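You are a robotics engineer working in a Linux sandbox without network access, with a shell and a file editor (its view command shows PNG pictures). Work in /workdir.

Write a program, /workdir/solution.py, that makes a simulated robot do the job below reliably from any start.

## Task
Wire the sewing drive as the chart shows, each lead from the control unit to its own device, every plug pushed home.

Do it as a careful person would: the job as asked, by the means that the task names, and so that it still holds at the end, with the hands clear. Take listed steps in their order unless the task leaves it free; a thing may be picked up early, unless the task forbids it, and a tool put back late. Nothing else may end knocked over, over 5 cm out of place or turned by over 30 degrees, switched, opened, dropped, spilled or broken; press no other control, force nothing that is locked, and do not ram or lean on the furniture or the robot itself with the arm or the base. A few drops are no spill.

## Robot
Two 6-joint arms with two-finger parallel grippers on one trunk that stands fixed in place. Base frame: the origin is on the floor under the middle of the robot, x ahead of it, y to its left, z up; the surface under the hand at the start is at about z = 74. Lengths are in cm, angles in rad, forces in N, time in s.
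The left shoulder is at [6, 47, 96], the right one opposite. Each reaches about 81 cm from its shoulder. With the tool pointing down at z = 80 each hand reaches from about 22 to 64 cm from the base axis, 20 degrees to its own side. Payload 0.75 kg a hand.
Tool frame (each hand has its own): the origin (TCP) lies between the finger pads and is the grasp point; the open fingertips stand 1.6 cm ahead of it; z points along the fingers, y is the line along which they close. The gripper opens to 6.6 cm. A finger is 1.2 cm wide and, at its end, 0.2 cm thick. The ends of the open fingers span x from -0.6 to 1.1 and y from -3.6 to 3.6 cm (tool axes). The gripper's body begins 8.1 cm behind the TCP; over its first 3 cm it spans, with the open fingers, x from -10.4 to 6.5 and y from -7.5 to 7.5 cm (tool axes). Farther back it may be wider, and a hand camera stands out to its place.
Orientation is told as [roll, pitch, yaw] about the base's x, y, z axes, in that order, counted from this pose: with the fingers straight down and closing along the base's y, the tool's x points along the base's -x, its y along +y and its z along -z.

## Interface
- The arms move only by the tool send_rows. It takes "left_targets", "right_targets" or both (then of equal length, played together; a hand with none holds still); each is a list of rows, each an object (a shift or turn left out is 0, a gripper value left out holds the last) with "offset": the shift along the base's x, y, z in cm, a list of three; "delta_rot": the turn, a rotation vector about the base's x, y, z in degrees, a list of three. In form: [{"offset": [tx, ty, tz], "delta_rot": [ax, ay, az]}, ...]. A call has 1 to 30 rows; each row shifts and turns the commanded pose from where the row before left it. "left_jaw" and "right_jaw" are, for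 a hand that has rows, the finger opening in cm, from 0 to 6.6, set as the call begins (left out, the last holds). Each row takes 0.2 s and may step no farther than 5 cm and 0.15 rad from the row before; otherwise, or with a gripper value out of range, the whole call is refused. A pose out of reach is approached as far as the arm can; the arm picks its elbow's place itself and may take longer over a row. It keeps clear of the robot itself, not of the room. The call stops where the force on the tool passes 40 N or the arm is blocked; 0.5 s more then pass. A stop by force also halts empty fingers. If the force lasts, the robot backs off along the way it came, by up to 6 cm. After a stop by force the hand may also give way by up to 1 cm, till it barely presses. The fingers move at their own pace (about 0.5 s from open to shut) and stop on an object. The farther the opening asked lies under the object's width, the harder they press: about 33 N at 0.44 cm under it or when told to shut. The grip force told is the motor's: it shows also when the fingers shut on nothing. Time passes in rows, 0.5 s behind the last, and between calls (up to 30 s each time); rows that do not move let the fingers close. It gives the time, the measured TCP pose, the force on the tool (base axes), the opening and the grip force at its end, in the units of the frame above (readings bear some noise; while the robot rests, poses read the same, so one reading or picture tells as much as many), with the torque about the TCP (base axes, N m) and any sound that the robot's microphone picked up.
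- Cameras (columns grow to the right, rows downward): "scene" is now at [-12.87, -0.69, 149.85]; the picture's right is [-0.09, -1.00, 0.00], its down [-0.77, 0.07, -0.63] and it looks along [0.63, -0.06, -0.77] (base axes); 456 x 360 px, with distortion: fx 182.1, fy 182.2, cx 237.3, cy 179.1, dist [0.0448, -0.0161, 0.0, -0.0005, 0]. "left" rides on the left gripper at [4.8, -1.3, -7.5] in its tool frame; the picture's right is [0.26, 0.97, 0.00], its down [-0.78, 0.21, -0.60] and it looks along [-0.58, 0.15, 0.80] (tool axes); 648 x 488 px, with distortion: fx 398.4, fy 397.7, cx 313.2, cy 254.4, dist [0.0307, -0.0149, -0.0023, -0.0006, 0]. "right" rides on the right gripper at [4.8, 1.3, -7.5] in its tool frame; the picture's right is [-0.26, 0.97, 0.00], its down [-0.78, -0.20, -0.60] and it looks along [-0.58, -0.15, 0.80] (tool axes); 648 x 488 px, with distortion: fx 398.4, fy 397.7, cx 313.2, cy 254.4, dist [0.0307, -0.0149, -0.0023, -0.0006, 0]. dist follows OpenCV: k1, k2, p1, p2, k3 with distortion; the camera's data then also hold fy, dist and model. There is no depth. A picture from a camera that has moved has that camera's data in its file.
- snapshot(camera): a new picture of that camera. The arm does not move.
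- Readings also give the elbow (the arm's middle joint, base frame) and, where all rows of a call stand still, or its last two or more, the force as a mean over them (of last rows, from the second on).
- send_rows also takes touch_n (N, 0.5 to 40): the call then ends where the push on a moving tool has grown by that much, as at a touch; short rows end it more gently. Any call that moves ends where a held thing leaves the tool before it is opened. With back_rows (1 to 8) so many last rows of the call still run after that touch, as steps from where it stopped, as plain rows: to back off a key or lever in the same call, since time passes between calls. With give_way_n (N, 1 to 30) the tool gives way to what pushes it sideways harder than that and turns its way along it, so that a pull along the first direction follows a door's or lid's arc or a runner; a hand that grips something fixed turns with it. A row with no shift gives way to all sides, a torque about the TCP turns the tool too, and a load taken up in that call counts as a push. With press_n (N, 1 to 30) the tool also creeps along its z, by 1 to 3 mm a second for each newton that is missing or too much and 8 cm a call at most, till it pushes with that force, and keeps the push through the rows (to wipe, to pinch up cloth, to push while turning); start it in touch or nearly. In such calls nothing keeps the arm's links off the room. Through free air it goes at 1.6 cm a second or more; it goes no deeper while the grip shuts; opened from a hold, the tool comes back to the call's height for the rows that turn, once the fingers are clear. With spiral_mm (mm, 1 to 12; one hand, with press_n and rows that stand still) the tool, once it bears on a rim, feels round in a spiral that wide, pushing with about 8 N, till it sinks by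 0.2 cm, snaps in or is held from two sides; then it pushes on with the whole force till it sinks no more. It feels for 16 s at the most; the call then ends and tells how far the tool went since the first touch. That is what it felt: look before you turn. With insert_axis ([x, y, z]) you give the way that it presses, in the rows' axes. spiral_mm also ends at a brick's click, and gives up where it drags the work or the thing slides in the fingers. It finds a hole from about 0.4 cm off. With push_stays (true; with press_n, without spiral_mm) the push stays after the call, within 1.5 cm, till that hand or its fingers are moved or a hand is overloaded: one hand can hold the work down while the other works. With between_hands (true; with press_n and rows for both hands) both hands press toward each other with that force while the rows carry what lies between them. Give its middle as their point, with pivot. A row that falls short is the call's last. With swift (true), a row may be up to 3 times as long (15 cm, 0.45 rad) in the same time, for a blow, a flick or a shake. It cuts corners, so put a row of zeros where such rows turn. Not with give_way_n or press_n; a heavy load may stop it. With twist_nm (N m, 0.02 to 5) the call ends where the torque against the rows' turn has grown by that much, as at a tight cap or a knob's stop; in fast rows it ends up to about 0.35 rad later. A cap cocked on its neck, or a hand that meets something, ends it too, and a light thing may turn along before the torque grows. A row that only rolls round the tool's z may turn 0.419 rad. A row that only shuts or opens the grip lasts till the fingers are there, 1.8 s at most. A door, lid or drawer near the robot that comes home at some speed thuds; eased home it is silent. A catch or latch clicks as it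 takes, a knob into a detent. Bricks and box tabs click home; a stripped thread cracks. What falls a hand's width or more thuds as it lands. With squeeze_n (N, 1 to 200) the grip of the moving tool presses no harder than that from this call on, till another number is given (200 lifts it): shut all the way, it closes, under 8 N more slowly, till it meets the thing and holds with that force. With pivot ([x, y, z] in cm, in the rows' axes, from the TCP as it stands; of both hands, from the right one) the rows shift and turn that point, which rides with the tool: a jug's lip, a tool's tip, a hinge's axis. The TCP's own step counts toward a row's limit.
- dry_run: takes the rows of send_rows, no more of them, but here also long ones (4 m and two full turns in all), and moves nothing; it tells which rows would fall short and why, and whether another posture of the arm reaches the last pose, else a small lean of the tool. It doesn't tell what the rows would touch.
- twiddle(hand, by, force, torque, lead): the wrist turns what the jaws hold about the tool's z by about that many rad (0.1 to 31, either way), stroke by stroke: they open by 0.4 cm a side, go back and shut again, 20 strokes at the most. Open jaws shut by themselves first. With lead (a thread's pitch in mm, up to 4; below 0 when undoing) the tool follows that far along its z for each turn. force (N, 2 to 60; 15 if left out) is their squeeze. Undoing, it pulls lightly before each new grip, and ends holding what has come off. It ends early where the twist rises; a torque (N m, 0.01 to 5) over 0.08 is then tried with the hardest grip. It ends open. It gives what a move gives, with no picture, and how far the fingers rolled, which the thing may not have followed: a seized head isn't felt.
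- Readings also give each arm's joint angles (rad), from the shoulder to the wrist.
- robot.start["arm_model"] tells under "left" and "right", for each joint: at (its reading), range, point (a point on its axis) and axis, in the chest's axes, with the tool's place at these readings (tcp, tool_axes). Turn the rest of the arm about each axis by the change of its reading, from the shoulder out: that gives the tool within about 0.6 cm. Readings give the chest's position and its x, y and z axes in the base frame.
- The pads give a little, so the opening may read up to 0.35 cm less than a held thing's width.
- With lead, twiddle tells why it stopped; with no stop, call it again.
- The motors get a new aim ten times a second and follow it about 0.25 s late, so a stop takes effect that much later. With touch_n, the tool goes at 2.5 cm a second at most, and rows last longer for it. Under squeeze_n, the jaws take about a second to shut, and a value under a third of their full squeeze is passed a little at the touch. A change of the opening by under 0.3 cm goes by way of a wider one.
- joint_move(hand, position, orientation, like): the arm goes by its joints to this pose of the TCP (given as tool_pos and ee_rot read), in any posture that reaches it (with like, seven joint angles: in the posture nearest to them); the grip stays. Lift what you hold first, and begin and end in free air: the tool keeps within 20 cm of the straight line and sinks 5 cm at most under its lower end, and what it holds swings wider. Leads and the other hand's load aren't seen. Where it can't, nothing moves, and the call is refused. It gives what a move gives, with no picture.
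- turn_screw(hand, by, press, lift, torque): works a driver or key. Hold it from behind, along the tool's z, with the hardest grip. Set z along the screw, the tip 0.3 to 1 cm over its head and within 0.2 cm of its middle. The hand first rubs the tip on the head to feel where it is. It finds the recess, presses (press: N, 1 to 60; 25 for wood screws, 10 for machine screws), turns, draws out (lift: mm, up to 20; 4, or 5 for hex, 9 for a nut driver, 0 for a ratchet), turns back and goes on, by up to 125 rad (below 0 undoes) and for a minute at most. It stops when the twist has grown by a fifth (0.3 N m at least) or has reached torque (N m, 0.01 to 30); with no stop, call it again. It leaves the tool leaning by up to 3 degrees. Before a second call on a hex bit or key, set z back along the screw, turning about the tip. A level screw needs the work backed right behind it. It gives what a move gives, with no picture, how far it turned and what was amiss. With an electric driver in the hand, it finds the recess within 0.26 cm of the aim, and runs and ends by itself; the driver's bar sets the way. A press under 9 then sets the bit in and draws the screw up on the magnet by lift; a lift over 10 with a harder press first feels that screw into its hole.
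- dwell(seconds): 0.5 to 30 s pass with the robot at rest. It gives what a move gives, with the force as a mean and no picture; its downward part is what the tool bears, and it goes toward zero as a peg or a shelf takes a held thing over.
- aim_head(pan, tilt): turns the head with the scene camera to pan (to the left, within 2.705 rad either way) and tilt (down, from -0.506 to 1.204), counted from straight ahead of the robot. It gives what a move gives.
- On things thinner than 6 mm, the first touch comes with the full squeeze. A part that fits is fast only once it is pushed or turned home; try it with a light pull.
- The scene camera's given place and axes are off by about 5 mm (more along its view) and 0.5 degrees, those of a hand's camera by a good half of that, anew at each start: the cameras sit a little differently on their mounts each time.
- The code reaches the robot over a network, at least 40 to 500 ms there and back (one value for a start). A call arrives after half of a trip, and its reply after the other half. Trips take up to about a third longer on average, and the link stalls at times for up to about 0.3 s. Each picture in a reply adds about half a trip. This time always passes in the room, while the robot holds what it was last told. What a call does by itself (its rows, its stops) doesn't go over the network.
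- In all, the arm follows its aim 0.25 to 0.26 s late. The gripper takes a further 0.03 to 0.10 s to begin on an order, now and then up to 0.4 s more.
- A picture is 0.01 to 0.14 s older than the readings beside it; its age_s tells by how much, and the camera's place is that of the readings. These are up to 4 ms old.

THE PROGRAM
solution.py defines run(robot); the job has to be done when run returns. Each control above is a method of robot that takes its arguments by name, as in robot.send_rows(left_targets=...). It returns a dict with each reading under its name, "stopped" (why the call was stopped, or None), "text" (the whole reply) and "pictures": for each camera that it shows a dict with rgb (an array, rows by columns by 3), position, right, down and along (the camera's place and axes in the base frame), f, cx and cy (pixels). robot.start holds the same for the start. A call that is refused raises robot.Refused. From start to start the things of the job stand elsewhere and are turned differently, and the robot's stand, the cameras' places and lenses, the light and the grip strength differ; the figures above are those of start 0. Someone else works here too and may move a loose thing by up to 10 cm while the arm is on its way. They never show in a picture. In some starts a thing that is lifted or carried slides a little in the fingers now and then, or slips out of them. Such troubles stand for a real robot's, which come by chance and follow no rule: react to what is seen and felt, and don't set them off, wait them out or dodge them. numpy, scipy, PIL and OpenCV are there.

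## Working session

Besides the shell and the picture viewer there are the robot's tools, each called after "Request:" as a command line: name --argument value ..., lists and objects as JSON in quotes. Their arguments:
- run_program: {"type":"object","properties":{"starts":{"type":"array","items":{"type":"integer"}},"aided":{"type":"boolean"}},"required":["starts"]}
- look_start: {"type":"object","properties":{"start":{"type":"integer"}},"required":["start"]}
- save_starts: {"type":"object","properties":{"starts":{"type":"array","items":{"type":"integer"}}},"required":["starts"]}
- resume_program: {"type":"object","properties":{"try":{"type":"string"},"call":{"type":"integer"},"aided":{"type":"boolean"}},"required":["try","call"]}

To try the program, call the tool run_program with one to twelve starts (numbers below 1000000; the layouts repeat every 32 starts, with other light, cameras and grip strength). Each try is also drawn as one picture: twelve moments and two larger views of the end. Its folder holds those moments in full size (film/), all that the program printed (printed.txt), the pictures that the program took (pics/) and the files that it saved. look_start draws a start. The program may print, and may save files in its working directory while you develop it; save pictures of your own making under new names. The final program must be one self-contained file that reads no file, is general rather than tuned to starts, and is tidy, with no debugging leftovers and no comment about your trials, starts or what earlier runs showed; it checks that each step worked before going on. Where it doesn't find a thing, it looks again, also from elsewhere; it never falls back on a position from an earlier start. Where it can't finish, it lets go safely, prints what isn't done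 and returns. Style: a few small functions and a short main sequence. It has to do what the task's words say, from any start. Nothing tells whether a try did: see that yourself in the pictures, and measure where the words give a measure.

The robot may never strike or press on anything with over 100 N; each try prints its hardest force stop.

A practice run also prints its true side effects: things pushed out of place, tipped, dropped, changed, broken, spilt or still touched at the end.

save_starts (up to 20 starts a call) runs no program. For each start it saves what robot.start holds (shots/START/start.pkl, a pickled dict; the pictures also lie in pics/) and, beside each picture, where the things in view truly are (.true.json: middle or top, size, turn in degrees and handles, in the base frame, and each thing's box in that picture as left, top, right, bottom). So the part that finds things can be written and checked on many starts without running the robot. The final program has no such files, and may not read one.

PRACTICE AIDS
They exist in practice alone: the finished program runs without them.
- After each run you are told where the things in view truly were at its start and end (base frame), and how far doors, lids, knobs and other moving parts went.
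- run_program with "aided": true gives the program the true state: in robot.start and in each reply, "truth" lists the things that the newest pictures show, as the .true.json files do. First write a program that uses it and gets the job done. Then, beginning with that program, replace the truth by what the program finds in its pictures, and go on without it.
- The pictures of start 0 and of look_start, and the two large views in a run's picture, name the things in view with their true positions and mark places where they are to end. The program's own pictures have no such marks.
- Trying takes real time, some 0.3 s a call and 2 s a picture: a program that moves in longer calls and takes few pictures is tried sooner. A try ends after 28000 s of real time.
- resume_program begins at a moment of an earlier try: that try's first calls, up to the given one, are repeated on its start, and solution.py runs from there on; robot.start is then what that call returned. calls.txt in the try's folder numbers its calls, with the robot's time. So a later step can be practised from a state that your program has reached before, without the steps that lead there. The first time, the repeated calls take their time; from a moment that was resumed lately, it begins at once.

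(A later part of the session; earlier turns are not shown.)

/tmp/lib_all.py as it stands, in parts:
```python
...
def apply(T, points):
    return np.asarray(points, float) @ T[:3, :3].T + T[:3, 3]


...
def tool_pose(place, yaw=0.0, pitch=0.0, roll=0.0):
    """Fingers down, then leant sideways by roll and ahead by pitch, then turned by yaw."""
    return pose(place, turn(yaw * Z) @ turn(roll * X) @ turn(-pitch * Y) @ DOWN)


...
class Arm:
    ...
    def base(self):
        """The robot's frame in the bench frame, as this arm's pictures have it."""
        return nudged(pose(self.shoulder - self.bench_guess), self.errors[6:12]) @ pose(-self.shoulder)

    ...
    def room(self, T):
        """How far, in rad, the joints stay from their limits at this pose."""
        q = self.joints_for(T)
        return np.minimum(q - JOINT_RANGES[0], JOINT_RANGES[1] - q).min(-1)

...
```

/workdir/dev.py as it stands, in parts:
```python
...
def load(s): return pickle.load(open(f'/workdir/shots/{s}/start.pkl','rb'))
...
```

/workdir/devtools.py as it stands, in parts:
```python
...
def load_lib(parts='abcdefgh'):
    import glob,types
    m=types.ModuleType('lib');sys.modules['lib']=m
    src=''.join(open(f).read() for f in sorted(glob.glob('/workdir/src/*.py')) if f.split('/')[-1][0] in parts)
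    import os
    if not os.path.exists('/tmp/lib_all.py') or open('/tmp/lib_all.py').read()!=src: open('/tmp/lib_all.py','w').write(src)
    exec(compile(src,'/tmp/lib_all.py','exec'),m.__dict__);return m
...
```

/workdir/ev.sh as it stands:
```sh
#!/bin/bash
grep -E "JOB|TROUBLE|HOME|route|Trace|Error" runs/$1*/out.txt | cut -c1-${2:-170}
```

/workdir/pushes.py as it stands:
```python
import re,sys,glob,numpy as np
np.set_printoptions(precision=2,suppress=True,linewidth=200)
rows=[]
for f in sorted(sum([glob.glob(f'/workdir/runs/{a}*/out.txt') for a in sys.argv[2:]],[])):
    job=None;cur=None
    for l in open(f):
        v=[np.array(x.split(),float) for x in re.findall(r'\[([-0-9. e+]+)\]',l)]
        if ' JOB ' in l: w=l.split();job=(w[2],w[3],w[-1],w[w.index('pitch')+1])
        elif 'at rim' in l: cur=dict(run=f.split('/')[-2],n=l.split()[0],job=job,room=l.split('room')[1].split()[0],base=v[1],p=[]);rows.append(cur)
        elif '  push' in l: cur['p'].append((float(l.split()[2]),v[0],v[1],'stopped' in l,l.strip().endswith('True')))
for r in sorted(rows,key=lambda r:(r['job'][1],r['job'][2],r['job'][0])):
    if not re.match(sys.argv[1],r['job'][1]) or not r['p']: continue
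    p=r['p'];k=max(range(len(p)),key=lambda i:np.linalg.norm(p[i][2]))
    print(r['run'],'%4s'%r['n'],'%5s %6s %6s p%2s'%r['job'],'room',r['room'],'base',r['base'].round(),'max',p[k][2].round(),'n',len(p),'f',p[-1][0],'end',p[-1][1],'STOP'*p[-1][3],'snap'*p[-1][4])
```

```bash
cd /workdir && ./ev.sh 015_start5 150; python3 pushes.py '.*' 015 | cut -c1-200; head -c 1500 runs/015_start5/calls.txt
```

```text
39 JOB right red cost 19.8 grasp 16.4 -0.55 pitch 40  lean -0.0 crossed  from (-14.5 -8.1 0.7 yaw 80) to 4.20
86 HOME red 4.20
89 JOB left blue cost 18.2 grasp 14.7 -0.55 pitch 40  lean 0.0 crossed  from (-6.7 9.5 0.7 yaw -69) to 0.00
120 HOME blue 0.00
123 JOB left red cost 16.7 grasp 13.4 -0.55 pitch 40  lean 0.0 crossed  from (-8.7 -8.5 0.7 yaw -19) to 22.50
152 HOME red 22.50
154 JOB left blue cost 13.3 grasp 4.5 -0.10 pitch 28  lean 0.0   from (-3.4 10.5 0.7 yaw -10) to (-9.0 -5.9 0.7 yaw -59)
168 JOB right blue cost 0.3 grasp 0.3 -0.10 pitch 10  lean -0.0   from (-8.4 -6.3 0.7 yaw 109) to -20.00
278 TROUBLE the blue plug does not go into the panel socket of the device
285 JOB right blue cost 6.3 grasp 6.3 -0.10 pitch 10  lean 0.0 crossed  from (-11.5 -9.7 0.7 yaw -40) to -20.00
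314 HOME blue -20.00
316 JOB right yellow cost 14.7 grasp 9.4 -0.10 pitch 40  lean 0.0 crossed  from (-12.0 -36.4 0.8 yaw -90) to 8.40
391 TROUBLE the right arm fell short: stopped in row 4 (right hand): the force on the tool passed its limit at 40 N (the readings are from after the s
400 JOB left yellow cost 10.3 grasp 7.3 -0.10 pitch 35  lean -0.0   from (-2.0 8.4 3.2 yaw 0) to 8.40
408 TROUBLE the left arm fell short: stopped in row 4 (left hand): the force on the tool passed its limit at 40 N (the readings are from after the sto
416 JOB left yellow cost 12.5 grasp 9.4 -0.55 pitch 28  lean 0.0   from (-2.2 8.5 3.1 yaw 0) to 8.40
424 TROUBLE the left arm fell short: stopped in row 4 (left hand): the force on the tool passed its limit at 40 N (the readings are from after the sto
432 JOB left yellow cost 14.7 grasp 11.7 0.35 pitch 40  lean 0.0   from (-2.4 8.5 3.1 yaw 0) to 8.40
440 TROUBLE the left arm fell short: stopped in row 4 (left hand): the force on the tool passed its limit at 40 N (the readings are from after the sto
448 JOB left yellow cost 17.7 grasp 14.1 -0.95 pitch 20  lean 0.0   from (-2.5 8.5 3.2 yaw 0) to 8.40
503 HOME yellow 8.40
512 JOB right yellow cost 15.6 grasp 6.9 -0.10 pitch 20 back lean 0.0 crossed  from (-9.0 -25.6 0.8 yaw -90) to (-16.5 6.1 0.8 yaw 180)
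528 JOB left yellow cost 2.6 grasp 2.6 -0.10 pitch 0  lean -0.0 crossed  from (-16.5 5.9 0.8 yaw 170) to 37.00
564 HOME yellow 37.00
567 JOB right white cost 7.1 grasp 7.1 -0.10 pitch 20  lean -0.0   from (-22.3 1.1 0.8 yaw 109) to -8.40
613 HOME white -8.40
615 JOB right white cost 4.7 grasp 4.1 -0.10 pitch 28  lean -0.0   from (-18.7 2.9 0.8 yaw 130) to -39.50
643 HOME white -39.50
646 JOB left green cost 16.6 grasp 9.4 -0.10 pitch 40  lean -0.0 crossed  from (-10.2 47.3 0.8 yaw 100) to -4.20
677 TROUBLE the left arm fell short: stopped in row 4 (left hand): the force on the tool passed its limit at 40 N (the readings are from after the sto
686 JOB right green cost 12.1 grasp 7.3 -0.10 pitch 35  lean 0.0   from (-1.9 -4.2 3.2 yaw 0) to -4.20
747 TROUBLE the right arm fell short: stopped in row 5 (right hand): the force on the tool passed its limit at 40 N (the readings are from after the s
755 JOB right green cost 14.4 grasp 9.4 -0.55 pitch 28  lean -0.0   from (-2.4 -4.2 3.2 yaw 0) to -4.20
763 TROUBLE the right arm fell short: stopped in row 4 (right hand): the force on the tool passed its limit at 40 N (the readings are from after the s
771 JOB right green cost 16.6 grasp 11.7 0.35 pitch 40  lean -0.0   from (-2.4 -4.2 3.1 yaw 0) to -4.20
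806 TROUBLE the right arm fell short: stopped in row 6 (right hand): the force on the tool passed its limit at 40 N (the readings are from after the s
814 JOB right green cost 19.6 grasp 14.1 -0.95 pitch 20  lean 0.0   from (-3.2 -4.2 3.1 yaw 0) to -4.20
890 TROUBLE the right arm fell short: something holds it back
894 TROUBLE outside the right arm fell short: something holds it back
895 TROUBLE outside the right arm fell short: something holds it back
896 TROUBLE outside the right arm fell short: something holds it back
897 TROUBLE outside the right arm fell short: something holds it back
898 TROUBLE outside the right arm fell short: something holds it back
899 TROUBLE outside the right arm fell short: something holds it back
900 TROUBLE outside the right arm fell short: something holds it back
901 TROUBLE outside the right arm fell short: something holds it back
902 TROUBLE outside the right arm fell short: something holds it back
911 JOB right green cost 9.7 grasp 9.1 -0.10 pitch 28  lean 0.0 crossed  from (-18.4 -2.4 0.8 yaw -50) to -4.20
948 TROUBLE the right arm fell short: stopped in row 4 (right hand): the force on the tool passed its limit at 40 N (the readings are from after the s
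956 JOB right green cost 18.7 grasp 18.3 -0.10 pitch 35  lean -0.0   from (-2.0 -4.2 3.2 yaw 0) to -4.20
964 TROUBLE the right arm fell short: stopped in row 4 (right hand): the force on the tool passed its limit at 40 N (the readings are from after the s
972 JOB right green cost 20.9 grasp 20.4 -0.55 pitch 28  lean -0.0   from (-2.4 -4.2 3.2 yaw 0) to -4.20
1006 TROUBLE the right arm fell short: stopped in row 5 (right hand): the force on the tool passed its limit at 40 N (the readings are from after the 
1014 JOB right green cost 23.1 grasp 22.7 0.35 pitch 40  lean -0.0   from (-2.5 -4.2 3.1 yaw 0) to -4.20
1100 HOME green -4.20
1105 JOB left green cost 14.7 grasp 6.1 -0.10 pitch 20 back lean -0.0 crossed  from (-10.5 24.6 0.8 yaw 50) to (-15.0 6.1 0.8 yaw 90)
1119 JOB right green cost 2.5 grasp 2.1 -0.10 pitch 20  lean -0.0 crossed  from (-14.8 6.3 0.8 yaw 80) to -30.50
1153 HOME green -30.50
1153       route 9 0.85
015_start1  254 right   blue -20.00 p 0 room 0.52 base [-9. -8.  2.] max [-24. -14.   7.] n 7 f 7.0 end [-0.04  0.1  -0.03  0.14 -0.24 -0.32]  snap
015_start3  113 right   blue -20.00 p10 room 0.33 base [-10.  -6.   3.] max [-28. -13.   5.] n 7 f 10.0 end [-0.06  0.05 -0.01  0.16  0.19 -0.1 ]  snap
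015_start4  706 right   blue -20.00 p10 room 0.48 base [-4. -2.  3.] max [-28. -16.   4.] n 6 f 10.0 end [-0.01  0.07 -0.11 -0.01 -0.46 -0.17]  snap
015_start5  186 right   blue -20.00 p10 room 0.56 base [-17. -10.   4.] max [-27. -13.   8.] n 5 f 7.0 end [-0.17 -0.08 -0.13 -0.69  0.57  0.95] STOP 
015_start5  202 right   blue -20.00 p10 room 0.55 base [-14.  -6.   2.] max [-27. -11.   8.] n 6 f 10.0 end [-0.19 -0.02 -0.11 -0.87  0.52  0.52] STOP 
015_start5  219 right   blue -20.00 p10 room 0.54 base [-13.  -6.   2.] max [-34. -13.   7.] n 6 f 10.0 end [-0.33  0.1  -0.21 -1.01  1.95  0.09] STOP 
015_start5  236 right   blue -20.00 p10 room 0.53 base [-13.  -7.   2.] max [-33. -14.   9.] n 6 f 10.0 end [-0.25  0.13  0.08 -0.68  0.62 -0.18] STOP 
015_start5  253 right   blue -20.00 p10 room 0.53 base [-14.  -7.   2.] max [-34. -14.   8.] n 6 f 10.0 end [-0.3  -0.06 -0.05 -2.23  1.54  0.5 ] STOP 
015_start5  270 right   blue -20.00 p10 room 0.53 base [-13.  -7.   3.] max [-28. -10.   9.] n 6 f 10.0 end [-0.28  0.22 -0.08 -0.67  0.95 -0.33] STOP 
015_start5  304 right   blue -20.00 p10 room 0.48 base [-11.  -6.   2.] max [-26. -10.   5.] n 6 f 7.0 end [ 0.06 -0.01 -0.06 -0.09 -0.03  0.11]  snap
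015_start7  121 right   blue -20.00 p10 room 0.48 base [-9. -7.  3.] max [-24. -14.   4.] n 6 f 7.0 end [-0.    0.09  0.01 -0.94  0.6   0.29]  snap
015_start8  179 right   blue -20.00 p10 room 0.55 base [-11.  -8.   3.] max [-25. -12.   5.] n 6 f 7.0 end [ 0.03  0.04 -0.03 -0.26  0.   -0.08]  snap
015_start8  830 right   blue -20.00 p10 room 0.56 base [-7. -5.  3.] max [-24. -12.   6.] n 6 f 10.0 end [-0.04  0.14 -0.08 -0.34 -0.39 -0.39]  snap
015_start1   59  left   blue   0.00 p28 room 0.44 base [-4.  5.  4.] max [-20.  18.   4.] n 8 f 13.0 end [-0.01 -0.02 -0.07  0.69 -0.53 -0.34]  snap
015_start3   59  left   blue   0.00 p40 room 0.19 base [-8. 12.  3.] max [-23.  21.   3.] n 10 f 13.0 end [-0.04 -0.02  0.19  1.43 -1.32 -0.28]  snap
015_start4   75  left   blue   0.00 p28 room 0.46 base [-10.  12.   2.] max [-18.  13.   4.] n 3 f 7.0 end [-1.29 -0.32 -0.13  0.18  0.23 -0.36]  
015_start4   89  left   blue   0.00 p28 room 0.46 base [-10.  11.   2.] max [-24.  18.   5.] n 7 f 10.0 end [-0.08 -0.05 -0.08  0.73 -0.32 -0.24]  snap
015_start5  109  left   blue   0.00 p40 room 0.14 base [-11.  16.   4.] max [-24.  25.   7.] n 7 f 10.0 end [-0.04 -0.1   0.01  0.13 -0.23  0.14]  snap
015_start6  140  left   blue   0.00 p40 room 0.11 base [-8. 12.  4.] max [-22.  20.   4.] n 9 f 10.0 end [-0.02 -0.13  0.01 -0.28 -0.21  0.82]  snap
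015_start7   59  left   blue   0.00 p40 room 0.45 base [-7. 12.  4.] max [-22.  18.   5.] n 8 f 13.0 end [-0.08 -0.03 -0.12  0.74 -0.53  0.29]  snap
015_start8   59  left   blue   0.00 p35 room 0.34 base [-10.  15.   4.] max [-18.  19.   6.] n 4 f 7.0 end [-1.25 -0.25 -0.09  0.03  0.49 -0.23]  
015_start8   74  left   blue   0.00 p35 room 0.34 base [-7.  9.  3.] max [-25.  22.   6.] n 8 f 10.0 end [-0.11  0.05 -0.01  0.68 -0.62 -0.18]  snap
015_start0  211 right   blue   0.00 p20 room 0.49 base [ -9. -12.   3.] max [-24. -18.   4.] n 7 f 10.0 end [-0.04  0.05 -0.03 -0.52 -0.34  0.5 ]  snap
015_start0  490 right  green -30.50 p20 room 0.59 base [-6. -4.  4.] max [-23.  -7.   8.] n 9 f 7.0 end [-0.08  0.01 -0.12 -0.57 -0.12 -0.91]  snap
015_start1  212 right  green -30.50 p20 room 0.46 base [-8. -6.  3.] max [-24. -10.   8.] n 9 f 10.0 end [-0.09  0.06 -0.07 -0.06  0.1   0.04]  snap
015_start4  589 right  green -30.50 p20 room 0.56 base [-9. -8.  2.] max [-25. -13.   6.] n 10 f 10.0 end [-0.05  0.01 -0.02 -0.13 -0.61 -0.41]  snap
015_start5 1139 right  green -30.50 p20 room 0.50 base [-10.  -6.   3.] max [-26. -10.  10.] n 10 f 7.0 end [ 0.05  0.06 -0.07 -0.8   0.43 -0.73]  snap
015_start6  342 right  green -30.50 p40 room 0.47 base [-6. -5.  3.] max [-22.  -5.   6.] n 12 f 10.0 end [ 0.24 -0.05 -0.04 -0.26  0.16  0.8 ]  snap
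015_start7  368 right  green -30.50 p20 room 0.61 base [-6. -4.  3.] max [-24. -11.   7.] n 11 f 10.0 end [ 0.05 -0.01 -0.12  0.45 -0.76  0.05]  snap
015_start8  541 right  green -30.50 p 0 room 0.61 base [-10.  -5.   2.] max [-28. -11.   6.] n 9 f 7.0 end [ 0.1   0.   -0.16 -0.81  0.44  0.28]  snap
015_start0  307  left  green  -4.20 p35 room 0.24 base [-8. 14.  5.] max [-14.  12.   4.] n 4 f 7.0 end [-2.9  -0.34 -0.01 -0.14 -0.14 -0.35]  
015_start0  322  left  green  -4.20 p35 room 0.24 base [-8. 12.  6.] max [-12.  12.   4.] n 4 f 7.0 end [-2.92 -0.34  0.09  0.21 -0.39 -1.04]  
015_start0  337  left  green  -4.20 p35 room 0.24 base [-8. 13.  5.] max [-10.  16.   6.] n 4 f 7.0 end [-2.89 -0.27 -0.09  0.33  0.15 -0.48]  
015_start0  352  left  green  -4.20 p35 room 0.23 base [-7. 13.  5.] max [-25.  18.   4.] n 13 f 19.0 end [-0.91 -0.1   0.18 -0.12  0.1   0.37]  
015_start1  155  left  green  -4.20 p28 room 0.43 base [-7. 15.  4.] max [-21.  23.   6.] n 15 f 13.0 end [ 0.08  0.01 -0.05  2.47 -0.97 -0.55]  snap
015_start4  470  left  green  -4.20 p28 room 0.45 base [-10.  11.   4.] max [-27.  22.   9.] n 9 f 10.0 end [-1.16 -0.27 -0.29  0.65  1.35  1.09] STOP 
015_start4  490  left  green  -4.20 p28 room 0.43 base [-10.  12.   2.] max [-30.  22.   6.] n 10 f 13.0 end [-1.07 -0.21 -0.18  0.55  0.81  0.85] STOP 
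015_start4  511  left  green  -4.20 p28 room 0.42 base [-10.  11.   4.] max [-28.  20.   6.] n 10 f 10.0 end [-0.95 -0.14 -0.29  1.36 -0.32  0.17] STOP 
015_start4  532  left  green  -4.20 p28 room 0.40 base [-12.  12.   2.] max [-31.  23.   5.] n 12 f 10.0 end [ 0.09 -0.12  0.04  2.12 -1.43 -0.57]  snap
015_start5  664  left  green  -4.20 p40 room 0.27 base [-3.  2.  3.] max [-26.  24.   8.] n 11 f 16.0 end [-0.27 -0.11 -0.12  1.6  -0.09  0.03] STOP 
015_start6  269  left  green  -4.20 p40 room 0.26 base [-9. 14.  4.] max [-25.  23.   4.] n 11 f 16.0 end [ 0.04  0.04 -0.02  1.28 -0.89 -0.05]  snap
015_start8  412  left  green  -4.20 p35 room 0.35 base [-11.  14.   4.] max [-27.  26.   8.] n 10 f 13.0 end [-0.98 -0.11 -0.14 -0.2   0.52  1.82] STOP 
015_start8  433  left  green  -4.20 p35 room 0.35 base [-10.  15.   3.] max [-17.  20.   8.] n 4 f 7.0 end [-2.84 -0.26 -0.12 -0.27  0.31  0.37]  
015_start8  448  left  green  -4.20 p35 room 0.34 base [-11.  15.   4.] max [-29.  25.   7.] n 10 f 13.0 end [-0.98 -0.11 -0.32  0.76  0.13  1.34] STOP 
015_start8  469  left  green  -4.20 p35 room 0.34 base [-11.  16.   5.] max [-24.  22.   5.] n 12 f 10.0 end [ 0.    0.04  0.18  0.42 -1.45 -0.16]  snap
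015_start0  411 right  green  -4.20 p10 room 0.58 base [-11. -10.   2.] max [-28. -20.   8.] n 10 f 13.0 end [-0.94  0.14 -0.19 -1.31 -0.33 -0.78] STOP 
015_start0  432 right  green  -4.20 p10 room 0.58 base [-10.  -9.   3.] max [-29. -18.   4.] n 11 f 13.0 end [ 0.1   0.04 -0.07 -0.81 -0.9  -0.14]  snap
015_start5  705 right  green  -4.20 p35 room 0.47 base [-10. -12.   3.] max [-26. -20.   4.] n 14 f 13.0 end [-0.26  0.05 -0.14 -1.4  -0.59  0.05] STOP 
015_start5  730 right  green  -4.20 p35 room 0.46 base [ -9. -12.   3.] max [-30. -23.   7.] n 15 f 19.0 end [-0.17  0.04 -0.06 -0.45 -1.11 -0.03] STOP 
015_start5  790 right  green  -4.20 p40 room 0.47 base [ -8. -11.   5.] max [-30. -21.   8.] n 14 f 16.0 end [-0.06  0.05 -0.12 -1.8  -1.2  -0.79] STOP 
015_start5  833 right  green  -4.20 p20 room 0.43 base [-11. -10.   2.] max [-30. -21.   8.] n 8 f 10.0 end [-0.87  0.19 -0.2  -0.52  0.9  -0.59] STOP 
015_start5  852 right  green  -4.20 p20 room 0.47 base [-11. -11.   2.] max [-30. -23.   8.] n 10 f 10.0 end [-1.08  0.22 -0.26 -1.38  0.06 -0.93] STOP 
015_start5  873 right  green  -4.20 p20 room 0.50 base [-12. -11.   3.] max [-33. -21.   6.] n 15 f 19.0 end [-0.51  0.15 -0.36 -0.2  -0.39 -0.3 ]  
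015_start5  931 right  green  -4.20 p28 room 0.46 base [-11. -13.   2.] max [-25. -11.  -2.] n 15 f 19.0 end [-0.42 -0.11  0.13 -2.31 -2.74  2.3 ]  
015_start5  991 right  green  -4.20 p28 room 0.46 base [-10. -13.   4.] max [-28. -19.   2.] n 13 f 13.0 end [-0.01  0.07 -0.06 -0.48 -0.66 -0.93] STOP 
015_start5 1033 right  green  -4.20 p40 room 0.46 base [ -8. -11.   4.] max [-27. -20.   8.] n 15 f 16.0 end [-0.01  0.08 -0.03 -1.38 -0.38 -0.98] STOP 
015_start5 1059 right  green  -4.20 p40 room 0.47 base [ -8. -10.   5.] max [-31. -23.  10.] n 13 f 16.0 end [-0.19  0.05 -0.11 -1.49 -1.11 -0.31] STOP 
015_start5 1083 right  green  -4.20 p40 room 0.47 base [-6. -8.  5.] max [-31. -21.   6.] n 13 f 16.0 end [ 0.2  -0.04 -0.2  -1.4   0.23  0.85]  snap
015_start7  405 right  green  -4.20 p20 room 0.47 base [ -9. -13.   2.] max [-25. -20.   3.] n 11 f 13.0 end [ 0.14  0.06 -0.16 -0.19 -1.03  0.16]  snap
015_start0  276  left    red  22.50 p20 room 0.47 base [-6.  2.  3.] max [-25.  11.   4.] n 6 f 10.0 end [-0.12 -0.1  -0.05  0.21 -0.3  -0.28]  snap
015_start1   93  left    red  22.50 p 0 room 0.67 base [-8.  4.  3.] max [-23.  11.   8.] n 5 f 7.0 end [ 0.04 -0.03 -0.    0.13 -0.18  0.03]  snap
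015_start3  618  left    red  22.50 p10 room 0.58 base [-10.   7.   4.] max [-21.   9.   1.] n 5 f 10.0 end [-0.08 -0.04 -0.06  0.12 -0.32 -0.57]  snap
015_start5  143  left    red  22.50 p40 room 0.26 base [-7.  4.  5.] max [-20.  11.  11.] n 5 f 7.0 end [ 0.01 -0.11 -0.09 -0.25  0.39  0.51]  snap
015_start8  576  left    red  22.50 p 0 room 0.59 base [-13.   6.   2.] max [-36.  14.   7.] n 7 f 13.0 end [-0.3   0.   -0.04  0.47  0.33  0.3 ] STOP 
015_start8  594  left    red  22.50 p 0 room 0.58 base [-14.   5.   2.] max [-32.  13.   8.] n 7 f 13.0 end [-0.25 -0.04 -0.01  0.63  1.03  0.36] STOP 
015_start8  612  left    red  22.50 p 0 room 0.59 base [-13.   7.   3.] max [-34.  10.   7.] n 6 f 10.0 end [-0.15 -0.02 -0.14  0.56  0.25 -0.21]  snap
015_start1  124  left    red   4.20 p28 room 0.51 base [-8. 12.  2.] max [-17.  14.   4.] n 6 f 13.0 end [-0.15  0.05  0.03  0.84 -0.31 -0.7 ]  snap
015_start4  157  left    red   4.20 p20 room 0.49 base [-9.  9.  2.] max [-25.  17.   5.] n 5 f 7.0 end [-0.08 -0.03 -0.    0.41  0.11 -0.18]  snap
015_start7  459  left    red   4.20 p20 room 0.48 base [-8.  7.  3.] max [-26.  19.   8.] n 6 f 7.0 end [-0.12 -0.02  0.01  0.35 -0.28  0.25]  snap
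015_start8  722  left    red   4.20 p35 room 0.47 base [-10.  11.   6.] max [-16.  15.   6.] n 4 f 7.0 end [-0.81 -0.09 -0.1   0.31  0.08 -0.09]  
015_start8  737  left    red   4.20 p35 room 0.44 base [-8. 11.  5.] max [-20.  13.   6.] n 10 f 19.0 end [ 0.62  0.03  0.85  0.31 -2.5   0.58]  
015_start8  783  left    red   4.20 p35 room 0.44 base [-11.  12.   4.] max [-25.  19.   6.] n 5 f 7.0 end [-0.11  0.04  0.03  0.63 -0.02  0.21]  snap
015_start0   95 right    red   4.20 p28 room 0.41 base [ -8. -13.   4.] max [-22. -21.   5.] n 8 f 10.0 end [ 0.04  0.02 -0.09 -0.75 -1.08  0.56]  snap
015_start3  146 right    red   4.20 p40 room 0.11 base [-11. -19.   4.] max [-24. -22.   2.] n 8 f 13.0 end [-0.01 -0.01  0.07 -1.68 -1.33  0.71]  snap
015_start5   60 right    red   4.20 p40 room 0.11 base [-12. -19.   4.] max [-20. -24.   6.] n 4 f 7.0 end [-0.81  0.13  0.02 -0.06  0.05 -0.35]  
015_start5   75 right    red   4.20 p40 room 0.13 base [-11. -20.   4.] max [-27. -26.   4.] n 7 f 13.0 end [-0.03 -0.02 -0.06 -0.89 -1.06  0.74]  snap
015_start0  162 right  white -39.50 p10 room 0.60 base [-8.  3.  3.] max [-22.   2.  11.] n 4 f 4.0 end [-0.14 -0.02  0.05  0.06 -0.1   0.57]  snap
015_start1  322 right  white -39.50 p28 room 0.62 base [-7. -4.  4.] max [-18.  -6.  12.] n 4 f 4.0 end [-0.14  0.09  0.02  0.28 -0.2  -0.13]  snap
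015_start3  649 right  white -39.50 p10 room 0.63 base [-10.   2.   3.] max [-22.   1.   8.] n 5 f 4.0 end [-0.04  0.12 -0.1  -0.09  0.36  0.31]  snap
015_start4  642 right  white -39.50 p28 room 0.45 base [-8. -6.  4.] max [-19.  -6.   8.] n 5 f 7.0 end [ 0.1   0.09  0.    0.02  0.4  -1.08]  snap
015_start5  634 right  white -39.50 p28 room 0.51 base [-9. -4.  5.] max [-19.  -3.  11.] n 5 f 4.0 end [-0.    0.03  0.04  0.4  -0.15 -0.76]  snap
015_start6  412 right  white -39.50 p28 room 0.54 base [-8.  0.  5.] max [-19.  -1.   9.] n 6 f 7.0 end [ 0.13 -0.02  0.01 -0.04  0.1   0.31]  snap
015_start7  334 right  white -39.50 p28 room 0.56 base [-6. -4.  3.] max [-18.  -6.  12.] n 4 f 4.0 end [ 0.14  0.03 -0.05  0.13 -0.02 -0.86]  snap
015_start8  672 right  white -39.50 p28 room 0.63 base [-7. -4.  4.] max [-18.  -7.   9.] n 6 f 7.0 end [ 0.13  0.04 -0.01 -0.14 -0.05 -0.67]  snap
015_start7  283  left  white  -8.40 p35 room 0.36 base [-8. 12.  6.] max [-20.  16.   2.] n 8 f 16.0 end [ 0.01 -0.   -0.08  0.71 -0.44 -0.09]  snap
015_start0  132 right  white  -8.40 p 0 room 0.55 base [-11.  -9.   3.] max [-24. -14.   4.] n 5 f 7.0 end [-0.02  0.03 -0.03 -0.36 -0.48 -0.03]  snap
015_start1  287 right  white  -8.40 p10 room 0.47 base [-10. -10.   3.] max [-22. -15.   5.] n 5 f 7.0 end [-0.    0.1   0.03  0.01 -0.42 -0.17]  snap
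015_start3  558 right  white  -8.40 p20 room 0.46 base [-11. -12.   2.] max [-20. -15.   7.] n 4 f 7.0 end [-0.04 -0.03  0.06 -0.34 -0.17  0.36]  snap
015_start4  672 right  white  -8.40 p40 room 0.37 base [ -9. -12.   4.] max [-23. -21.   6.] n 9 f 16.0 end [ 0.15 -0.1  -0.   -1.42 -0.9   1.66]  snap
015_start5  585 right  white  -8.40 p20 room 0.47 base [-12. -11.   3.] max [-33. -21.   6.] n 7 f 10.0 end [-0.21  0.09 -0.05 -0.82  0.95 -1.37] STOP 
015_start5  603 right  white  -8.40 p20 room 0.46 base [-12. -11.   2.] max [-32. -22.   7.] n 6 f 10.0 end [-0.1   0.07  0.07 -1.65  0.62 -0.78] STOP snap
015_start6  109 right  white  -8.40 p28 room 0.49 base [ -9. -10.   4.] max [-21. -16.   8.] n 5 f 7.0 end [ 0.09  0.09 -0.02 -0.12  0.56 -0.48]  snap
015_start8  643 right  white  -8.40 p20 room 0.43 base [-12. -11.   3.] max [-22. -18.   6.] n 5 f 7.0 end [ 0.03  0.23 -0.15 -0.5   0.32 -0.22]  snap
015_start0  543  left yellow  37.00 p 0 room 0.61 base [-9.  3.  3.] max [-35.   9.  11.] n 10 f 13.0 end [-1.15 -0.1  -0.19  0.33  1.03  0.33] STOP 
015_start0  564  left yellow  37.00 p 0 room 0.62 base [-7.  1.  3.] max [-31.   9.   8.] n 9 f 10.0 end [ 0.03 -0.09 -0.05 -0.62 -0.34 -0.09]  snap
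015_start1  451  left yellow  37.00 p20 room 0.58 base [-8.  4.  4.] max [-23.   6.   9.] n 9 f 7.0 end [-0.06 -0.01 -0.15  0.61  0.46 -0.03]  snap
015_start4  374  left yellow  37.00 p 0 room 0.69 base [-12.   0.   2.] max [-34.   0.  11.] n 11 f 13.0 end [-0.14  0.01 -0.06  0.59 -0.06 -0.64] STOP 
015_start4  396  left yellow  37.00 p 0 room 0.68 base [-11.   0.   1.] max [-32.  -0.   7.] n 10 f 10.0 end [-0.22 -0.03 -0.01  0.26  1.4   0.03] STOP 
015_start4  417  left yellow  37.00 p 0 room 0.67 base [-11.  -0.   1.] max [-25.   0.   6.] n 10 f 4.0 end [-0.1  -0.02 -0.3  -0.03  0.49  0.13]  snap
015_start5  549  left yellow  37.00 p 0 room 0.63 base [-10.   2.   3.] max [-30.   6.   7.] n 11 f 10.0 end [-0.09 -0.08 -0.05  0.42  0.88 -1.36] STOP snap
015_start6  208  left yellow  37.00 p28 room 0.42 base [-6.  4.  4.] max [-23.   6.   8.] n 9 f 7.0 end [ 0.01  0.01  0.12 -0.07 -0.8   0.54]  snap
015_start7  231  left yellow  37.00 p20 room 0.47 base [-8.  4.  3.] max [-24.   5.   8.] n 10 f 7.0 end [ 0.14  0.   -0.16  0.25  0.21  0.01]  snap
015_start8  262  left yellow  37.00 p 0 room 0.60 base [-11.   1.   2.] max [-36.   3.   6.] n 8 f 13.0 end [-2.28 -0.14 -0.22  0.01 -0.34  0.66] STOP 
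015_start8  281  left yellow  37.00 p 0 room 0.53 base [-11.   0.   3.] max [-27.   1.   5.] n 7 f 13.0 end [-2.55 -0.2  -0.24 -0.03  0.31  0.45] STOP 
015_start8  299  left yellow  37.00 p 0 room 0.52 base [-11.   0.   4.] max [-39.   4.   4.] n 12 f 16.0 end [ 0.32  0.06 -0.3  -0.07 -2.88 -0.12] STOP 
015_start8  370  left yellow  37.00 p10 room 0.59 base [-11.   4.   4.] max [-32.   6.  10.] n 10 f 10.0 end [-0.05 -0.05 -0.04  1.14  1.    0.83]  snap
015_start4  319  left yellow   8.40 p10 room 0.47 base [-10.   8.   3.] max [-22.  12.   6.] n 11 f 10.0 end [-0.03 -0.09  0.01  0.63 -0.16  0.18]  snap
015_start5  467  left yellow   8.40 p20 room 0.45 base [-10.  10.   3.] max [-29.  21.   7.] n 9 f 13.0 end [-1.04 -0.26 -0.31  0.9   0.73  0.93] STOP 
015_start5  487  left yellow   8.40 p20 room 0.49 base [-10.  10.   3.] max [-29.  19.   8.] n 12 f 13.0 end [ 0.16 -0.13 -0.2   0.73 -0.93 -0.49]  snap
015_start8  126  left yellow   8.40 p20 room 0.53 base [-10.  10.   2.] max [-23.  15.   6.] n 10 f 10.0 end [-0.09  0.02 -0.06  0.15 -0.85 -0.52]  snap
015_start0   57 right yellow   8.40 p28 room 0.43 base [ -8. -14.   4.] max [-24. -20.   4.] n 12 f 13.0 end [ 0.1   0.03 -0.08 -0.94 -1.29  0.41]  snap
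015_start1  368 right yellow   8.40 p35 room 0.20 base [ -7. -14.   5.] max [-17. -20.   7.] n 18 f 19.0 end [-0.16 -0.02  0.02 -1.71 -3.38  1.08]  
015_start3  279 right yellow   8.40 p20 room 0.26 base [-13. -13.   4.] max [-25. -24.   8.] n 9 f 10.0 end [-1.    0.31 -0.29  0.55  1.14  1.02] STOP 
015_start3  299 right yellow   8.40 p20 room 0.27 base [-13. -14.   3.] max [-28. -26.   5.] n 10 f 13.0 end [-1.02  0.3  -0.2  -0.41  1.2   1.08] STOP 
015_start3  320 right yellow   8.40 p20 room 0.25 base [-12. -15.   4.] max [-28. -23.   7.] n 8 f 13.0 end [-1.49  0.47 -0.58 -0.13  1.32 -0.02] STOP 
015_start3  339 right yellow   8.40 p20 room 0.28 base [-12. -15.   6.] max [-23. -22.   7.] n 7 f 10.0 end [-1.47  0.42 -0.19  0.31  0.6  -0.12] STOP 
015_start3  357 right yellow   8.40 p20 room 0.24 base [-13. -15.   5.] max [-22. -21.   6.] n 7 f 10.0 end [-1.56  0.36 -0.46 -0.74  1.07 -0.3 ] STOP 
015_start3  375 right yellow   8.40 p20 room 0.22 base [-14. -15.   4.] max [-26. -24.   6.] n 8 f 10.0 end [-1.55  0.68 -0.51 -0.97  0.47  0.68] STOP 
015_start3  413 right yellow   8.40 p20 room 0.26 base [-13. -13.   4.] max [-29. -24.   9.] n 8 f 13.0 end [-1.55  0.6  -0.52  0.52  1.21 -0.16] STOP 
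015_start3  432 right yellow   8.40 p20 room 0.25 base [-14. -15.   3.] max [-24. -23.   6.] n 7 f 7.0 end [-1.08  0.34 -0.21 -0.48  0.73  0.38] STOP 
015_start3  450 right yellow   8.40 p20 room 0.19 base [-12. -13.   4.] max [-27. -26.   8.] n 7 f 7.0 end [-1.08  0.35 -0.39 -0.35  0.08  0.05] STOP 
015_start3  468 right yellow   8.40 p20 room 0.13 base [-14. -16.   3.] max [-25. -23.   6.] n 9 f 10.0 end [-1.09  0.34 -0.05 -0.56 -0.09  0.19] STOP 
015_start3  504 right yellow   8.40 p35 room 0.27 base [ -8. -14.   5.] max [-24. -22.   6.] n 14 f 16.0 end [ 0.23 -0.    0.1  -1.56 -0.61 -0.01]  snap
015_start5  335 right yellow   8.40 p40 room 0.28 base [-10. -16.   5.] max [-24. -26.   8.] n 8 f 13.0 end [-0.98  0.2  -0.06 -0.44  0.75 -0.72] STOP 
015_start5  354 right yellow   8.40 p40 room 0.28 base [ -9. -15.   5.] max [-27. -25.   8.] n 11 f 16.0 end [-1.04  0.24 -0.14 -0.33  0.39 -1.09] STOP 
015_start5  376 right yellow   8.40 p40 room 0.29 base [-10. -17.   4.] max [-30. -23.   4.] n 13 f 16.0 end [-0.26  0.1  -0.22 -2.02 -1.09 -1.  ] STOP 
015_start6   72 right yellow   8.40 p40 room 0.27 base [ -8. -14.   6.] max [-21. -22.   8.] n 12 f 16.0 end [ 0.    0.    0.03 -0.31 -0.85  0.7 ]  snap
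015_start7  151 right yellow   8.40 p35 room 0.24 base [ -7. -15.   6.] max [-28. -25.   7.] n 12 f 19.0 end [-1.13  0.24 -0.13 -2.9  -0.54 -1.08]  
015_start7  174 right yellow   8.40 p35 room 0.23 base [ -6. -16.   5.] max [-24. -20.   4.] n 15 f 19.0 end [ 0.18 -0.03  0.03 -2.82 -3.18 -0.92]  snap
1 3.5 s send_rows
2 4.9 s send_rows
3 5.0 s snapshot
4 9.7 s send_rows
5 9.9 s snapshot
6 11.8 s send_rows
7 12.1 s snapshot
8 16.0 s send_rows
9 16.1 s snapshot
10 19.1 s send_rows
11 19.3 s snapshot
12 23.0 s send_rows
13 23.2 s snapshot
14 26.3 s send_rows
15 28.6 s send_rows
16 28.7 s snapshot
17 34.2 s send_rows
18 34.3 s snapshot
19 36.3 s send_rows
20 36.5 s snapshot
21 40.6 s send_rows
22 40.7 s snapshot
23 43.7 s send_rows
24 43.9 s snapshot
25 47.5 s send_rows
26 47.6 s snapshot
27 51.4 s send_rows
28 51.5 s snapshot
29 53.9 s send_rows
30 54.0 s snapshot
31 56.1 s send_rows
32 56.2 s snapshot
33 59.8 s send_rows
34 62.3 s send_rows
35 62.4 s snapshot
36 64.8 s send_rows
37 64.9 s snapshot
38 67.1 s send_rows
39 67.2 s snapshot
40 70.8 s send_rows
41 75.5 s send_rows
42 75.7 s snapshot
43 77.3 s send_rows
44 78.2 s send_rows
45 79.0 s send_rows
46 80.0 s send_rows
47 81.5 s send_rows
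48 83.6 s send_rows
49 90.3 s send_rows
50 93.2 s send_rows
51 93.3 s snapshot
52 94.8 s send_rows
53 96.3 s send_rows
54 96.4 s snapshot
55 97.7 s send_rows
56 98.5 s send_rows
57 99.4 s send_rows
58 100.2 s send_rows
59 101.3 s send_rows
60 102.1 s send_rows
61 103.2 s send_rows
62 104.0 s send_rows
63 104.9 s send_rows
64 105.7 s send_rows
65 106.6 s send_rows
66 107.8 s send_rows
67 108.8 s send_rows
68 110.3 s send_rows
69 110.5 s snapshot
70 111.7 s send_rows
71 112.6 s send_rows
72 113.4 s send_rows
73 114.3 s send_rows
74 115.1 s send_rows
75 116.0 s send_rows
76 116.8 s send_ro
```

```bash
cd /workdir && grep -h "home fit" runs/015_start[0145678]/out.txt | awk '{gsub(/[\[\]]/," "); print $4,$5,$6,$7}' | sort | awk '{k=$1" "$2; a[k]=a[k]" "$4"("$3")"} END{for(k in a) print k":"a[k]}' | sort | cut -c1-330; grep -n "passed its limit" runs/015_start3/out.txt | grep -E "at (1[0-9][0-9]|[5-9][0-9]) N" | cut -c1-200
```

```text
blue -20.00: -0.(0.00) -0.47(0.01) -0.07(0.62) -0.04(0.70) -0.01(0.71) -0.01(0.74) -0.07(0.84) 0.05(0.84) -0.09(0.85) 0.01(0.85) -0.02(0.86)
blue 0.00: -0.05(0.70) 0.06(0.72) -0.24(0.77) -0.15(0.79) -0.16(0.79) -0.07(0.83) -0.09(0.83) 0.01(0.83) -0.18(0.87) -0.1(0.92)
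green -30.50: 0.16(0.68) 0.14(0.71) 0.25(0.73) 0.09(0.77) 0.1(0.78) 0.27(0.80) 0.15(0.81) 0.26(0.81) 0.03(0.82) 0.13(0.84) 0.18(0.84)
green -4.20: 0.09(0.66) -0.22(0.69) -0.98(0.69) 0.06(0.72) -0.92(0.76) 0.03(0.76) 0.07(0.76) 0.3(0.76) 0.04(0.77) 0.13(0.79) -0.34(0.80) -0.54(0.80) -0.88(0.80) -0.9(0.80) -0.93(0.80) -0.44(0.82) -0.93(0.82) -0.89(0.84) 0.01(0.84) -0.84(0.85) -0.96(0.85) 0.1(0.85) -0.56(0.87) -0.86(0.87) -0.95(0.87) -0.01(0.89) -0.94(0.89) -0.99
red 22.50: 0.09(0.57) -0.08(0.86) 0.01(0.87) 0.02(0.87) -0.22(0.88) -0.31(0.92) -0.29(0.93) 0.03(0.94)
red 4.20: -0.49(0.73) -0.11(0.81) 0.02(0.81) -0.12(0.83) -0.53(0.85) -0.03(0.87) -0.14(0.88) -0.09(0.89) -0.14(0.90) -0.39(0.90) -0.18(0.91) 0.06(0.93)
white -39.50: 0.14(0.45) -0.11(0.51) 0.14(0.53) 0.06(0.55) 0.07(0.57) 0.07(0.61) 0.2(0.62) 0.13(0.63) 0.03(0.64) 0.07(0.64) -0.04(0.76)
white -8.40: -0.17(0.44) -0.05(0.59) 0.12(0.59) 0.1(0.61) 0.03(0.62) -0.(0.64) -0.08(0.65) -0.04(0.67) -0.25(0.90) -0.27(0.96)
yellow 37.00: -1.2(0.39) -1.64(0.40) -1.53(0.41) -0.79(0.42) -1.53(0.42) -0.78(0.43) -0.78(0.43) -0.8(0.43) -0.8(0.43) -0.79(0.44) -0.79(0.44) 0.04(0.45) -1.21(0.46) 0.24(0.55) 0.09(0.63) 0.25(0.78) -0.04(0.84) -0.1(0.87) -0.14(0.87) -0.(0.93) -0.11(0.95) -0.14(0.96)
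yellow 8.40: -0.03(0.76) -0.73(0.76) -0.02(0.79) -0.39(0.79) 0.05(0.86) -0.25(0.88) -0.04(0.89) -0.27(0.90) -0.43(0.90) -0.7(0.90) -0.94(0.90) 0.11(0.90) 0.13(0.90) -0.24(0.91) -0.26(0.91) -0.49(0.91) -0.85(0.91) -0.19(0.92) -0.03(0.93) 0.03(0.93) -1.01(0.94) -0.73(0.95) -0.86(0.95) -0.87(0.97) -1.02(0.97)
440:687 TROUBLE the right arm fell short: stopped in row 9 (right hand): the force on the tool passed its limit at 196 N (the readings are from after the stop); the commanded pose is now the measured 
457:702 TROUBLE outside the right arm fell short: stopped in row 3 (right hand): the force on the tool passed its limit at 52 N (the readings are from after the stop); the commanded pose is now the me
459:703 TROUBLE outside the right arm fell short: stopped in row 3 (right hand): the force on the tool passed its limit at 51 N (the readings are from after the stop); the commanded pose is now the me
461:704 TROUBLE outside the right arm fell short: stopped in row 3 (right hand): the force on the tool passed its limit at 52 N (the readings are from after the stop); the commanded pose is now the me
463:705 TROUBLE outside the right arm fell short: stopped in row 3 (right hand): the force on the tool passed its limit at 50 N (the readings are from after the stop); the commanded pose is now the me
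465:706 TROUBLE outside the right arm fell short: stopped in row 3 (right hand): the force on the tool passed its limit at 58 N (the readings are from after the stop); the commanded pose is now the me
467:707 TROUBLE outside the right arm fell short: stopped in row 3 (right hand): the force on the tool passed its limit at 60 N (the readings are from after the stop); the commanded pose is now the me
469:708 TROUBLE outside the right arm fell short: stopped in row 3 (right hand): the force on the tool passed its limit at 57 N (the readings are from after the stop); the commanded pose is now the me
471:709 TROUBLE outside the right arm fell short: stopped in row 3 (right hand): the force on the tool passed its limit at 50 N (the readings are from after the stop); the commanded pose is now the me
```

```bash
cd /workdir && cat > t15.py <<'E'
from devtools import *
import gzip
L=load_lib()
p=pickle.load(gzip.open('runs/015_start5/ck_39.pkl','rb'))
a=p.arms[0];print(a.upper,a.fore,a.hand,a.base()[:3,3])
B=a.base()
for H in (22,35,42,50):
    print('H',H,'least pitch with room>0.1 (yaw along arm / yaw 0)')
    for x in (28,33,38):
        row=[]
        for y in range(-20,61,8):
            yaw=np.arctan2(y-47,x-6);r=[]
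            for yw in (yaw,0):
                ok=[pt for pt in range(0,100,10) if a.room(L.tool_pose(np.r_[L.apply(B,(x,y,74))[:2],H],yw,np.radians(pt)))>0.1]
                r.append('%d-%d'%(ok[0],ok[-1]) if ok else '-')
            row.append('%3d:%5s/%-5s'%(y,*r))
        print(x,' '.join(row))
E
python3 t15.py
```

```text
30.585344529692648 30.004734626388547 19.972205686903987 [-52.89   2.16 -74.22]
H 22 least pitch with room>0.1 (yaw along arm / yaw 0)
28 -20:50-50/-     -12:30-50/-      -4:10-40/20-90   4: 0-40/0-90   12: 0-40/0-90   20: 0-40/0-90   28: 0-30/0-90   36: 0-10/0-20   44: 0-10/0-10   52: 0-10/0-10   60: 0-20/0-60 
33 -20:60-60/-     -12:40-50/-      -4:20-40/30-90   4: 0-40/0-90   12: 0-40/0-90   20: 0-40/0-90   28: 0-40/0-90   36: 0-30/0-60   44: 0-20/0-20   52: 0-20/0-30   60: 0-40/0-70 
38 -20:    -/-     -12:40-50/-      -4:20-40/40-90   4: 0-40/0-90   12: 0-40/0-90   20: 0-40/0-90   28: 0-40/0-90   36: 0-40/0-70   44: 0-40/0-40   52: 0-40/0-40   60: 0-40/0-70 
H 35 least pitch with room>0.1 (yaw along arm / yaw 0)
28 -20:70-70/-     -12:50-60/-      -4:30-60/60-90   4:10-50/10-90  12: 0-50/0-90   20: 0-40/0-90   28: 0-20/0-90   36: 0-10/0-10   44:  0-0/0-0    52:  0-0/0-0    60: 0-10/0-20 
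33 -20:70-70/-     -12:50-60/-      -4:30-60/60-90   4:20-50/20-90  12: 0-50/0-90   20: 0-60/0-90   28: 0-40/0-90   36: 0-20/0-30   44: 0-20/0-20   52: 0-20/0-20   60: 0-30/0-30 
38 -20:    -/-     -12:60-60/-      -4:40-60/70-90   4:20-60/30-90  12:10-50/10-90  20: 0-50/0-90   28: 0-60/0-90   36: 0-40/0-90   44: 0-30/0-30   52: 0-30/0-30   60: 0-40/0-90 
H 42 least pitch with room>0.1 (yaw along arm / yaw 0)
28 -20:    -/-     -12:60-70/-      -4:40-60/80-90   4:20-60/40-90  12:10-60/10-90  20: 0-40/0-90   28: 0-30/0-90   36: 0-10/0-20   44: 0-10/0-10   52: 0-10/0-10   60: 0-20/0-20 
33 -20:    -/-     -12:60-70/-      -4:40-60/80-90   4:30-60/50-90  12:10-60/20-90  20: 0-60/0-90   28: 0-40/0-90   36: 0-30/0-30   44: 0-20/0-20   52: 0-20/0-20   60: 0-30/0-30 
38 -20:    -/-     -12:70-70/-      -4:50-70/90-90   4:30-60/50-90  12:20-60/30-90  20:10-60/10-90  28: 0-50/0-90   36: 0-40/0-50   44: 0-30/0-40   52: 0-40/0-40   60: 0-40/0-50 
H 50 least pitch with room>0.1 (yaw along arm / yaw 0)
28 -20:    -/-     -12:70-80/-      -4:50-70/-       4:40-70/70-90  12:30-70/40-90  20:10-50/20-90  28:10-30/10-60  36:10-20/10-30  44:10-20/10-20  52:10-20/10-20  60:10-30/10-30
33 -20:    -/-     -12:80-80/-      -4:60-70/-       4:50-70/70-90  12:30-70/50-90  20:20-60/30-90  28:10-50/10-90  36:10-30/10-40  44:10-30/10-30  52:10-30/10-30  60:10-40/10-50
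38 -20:    -/-     -12:80-80/-      -4:60-70/-       4:50-70/70-90  12:40-70/50-90  20:30-70/30-90  28:20-60/20-90  36:10-50/10-50  44:10-40/10-40  52:10-40/10-40  60:10-50/10-60
```

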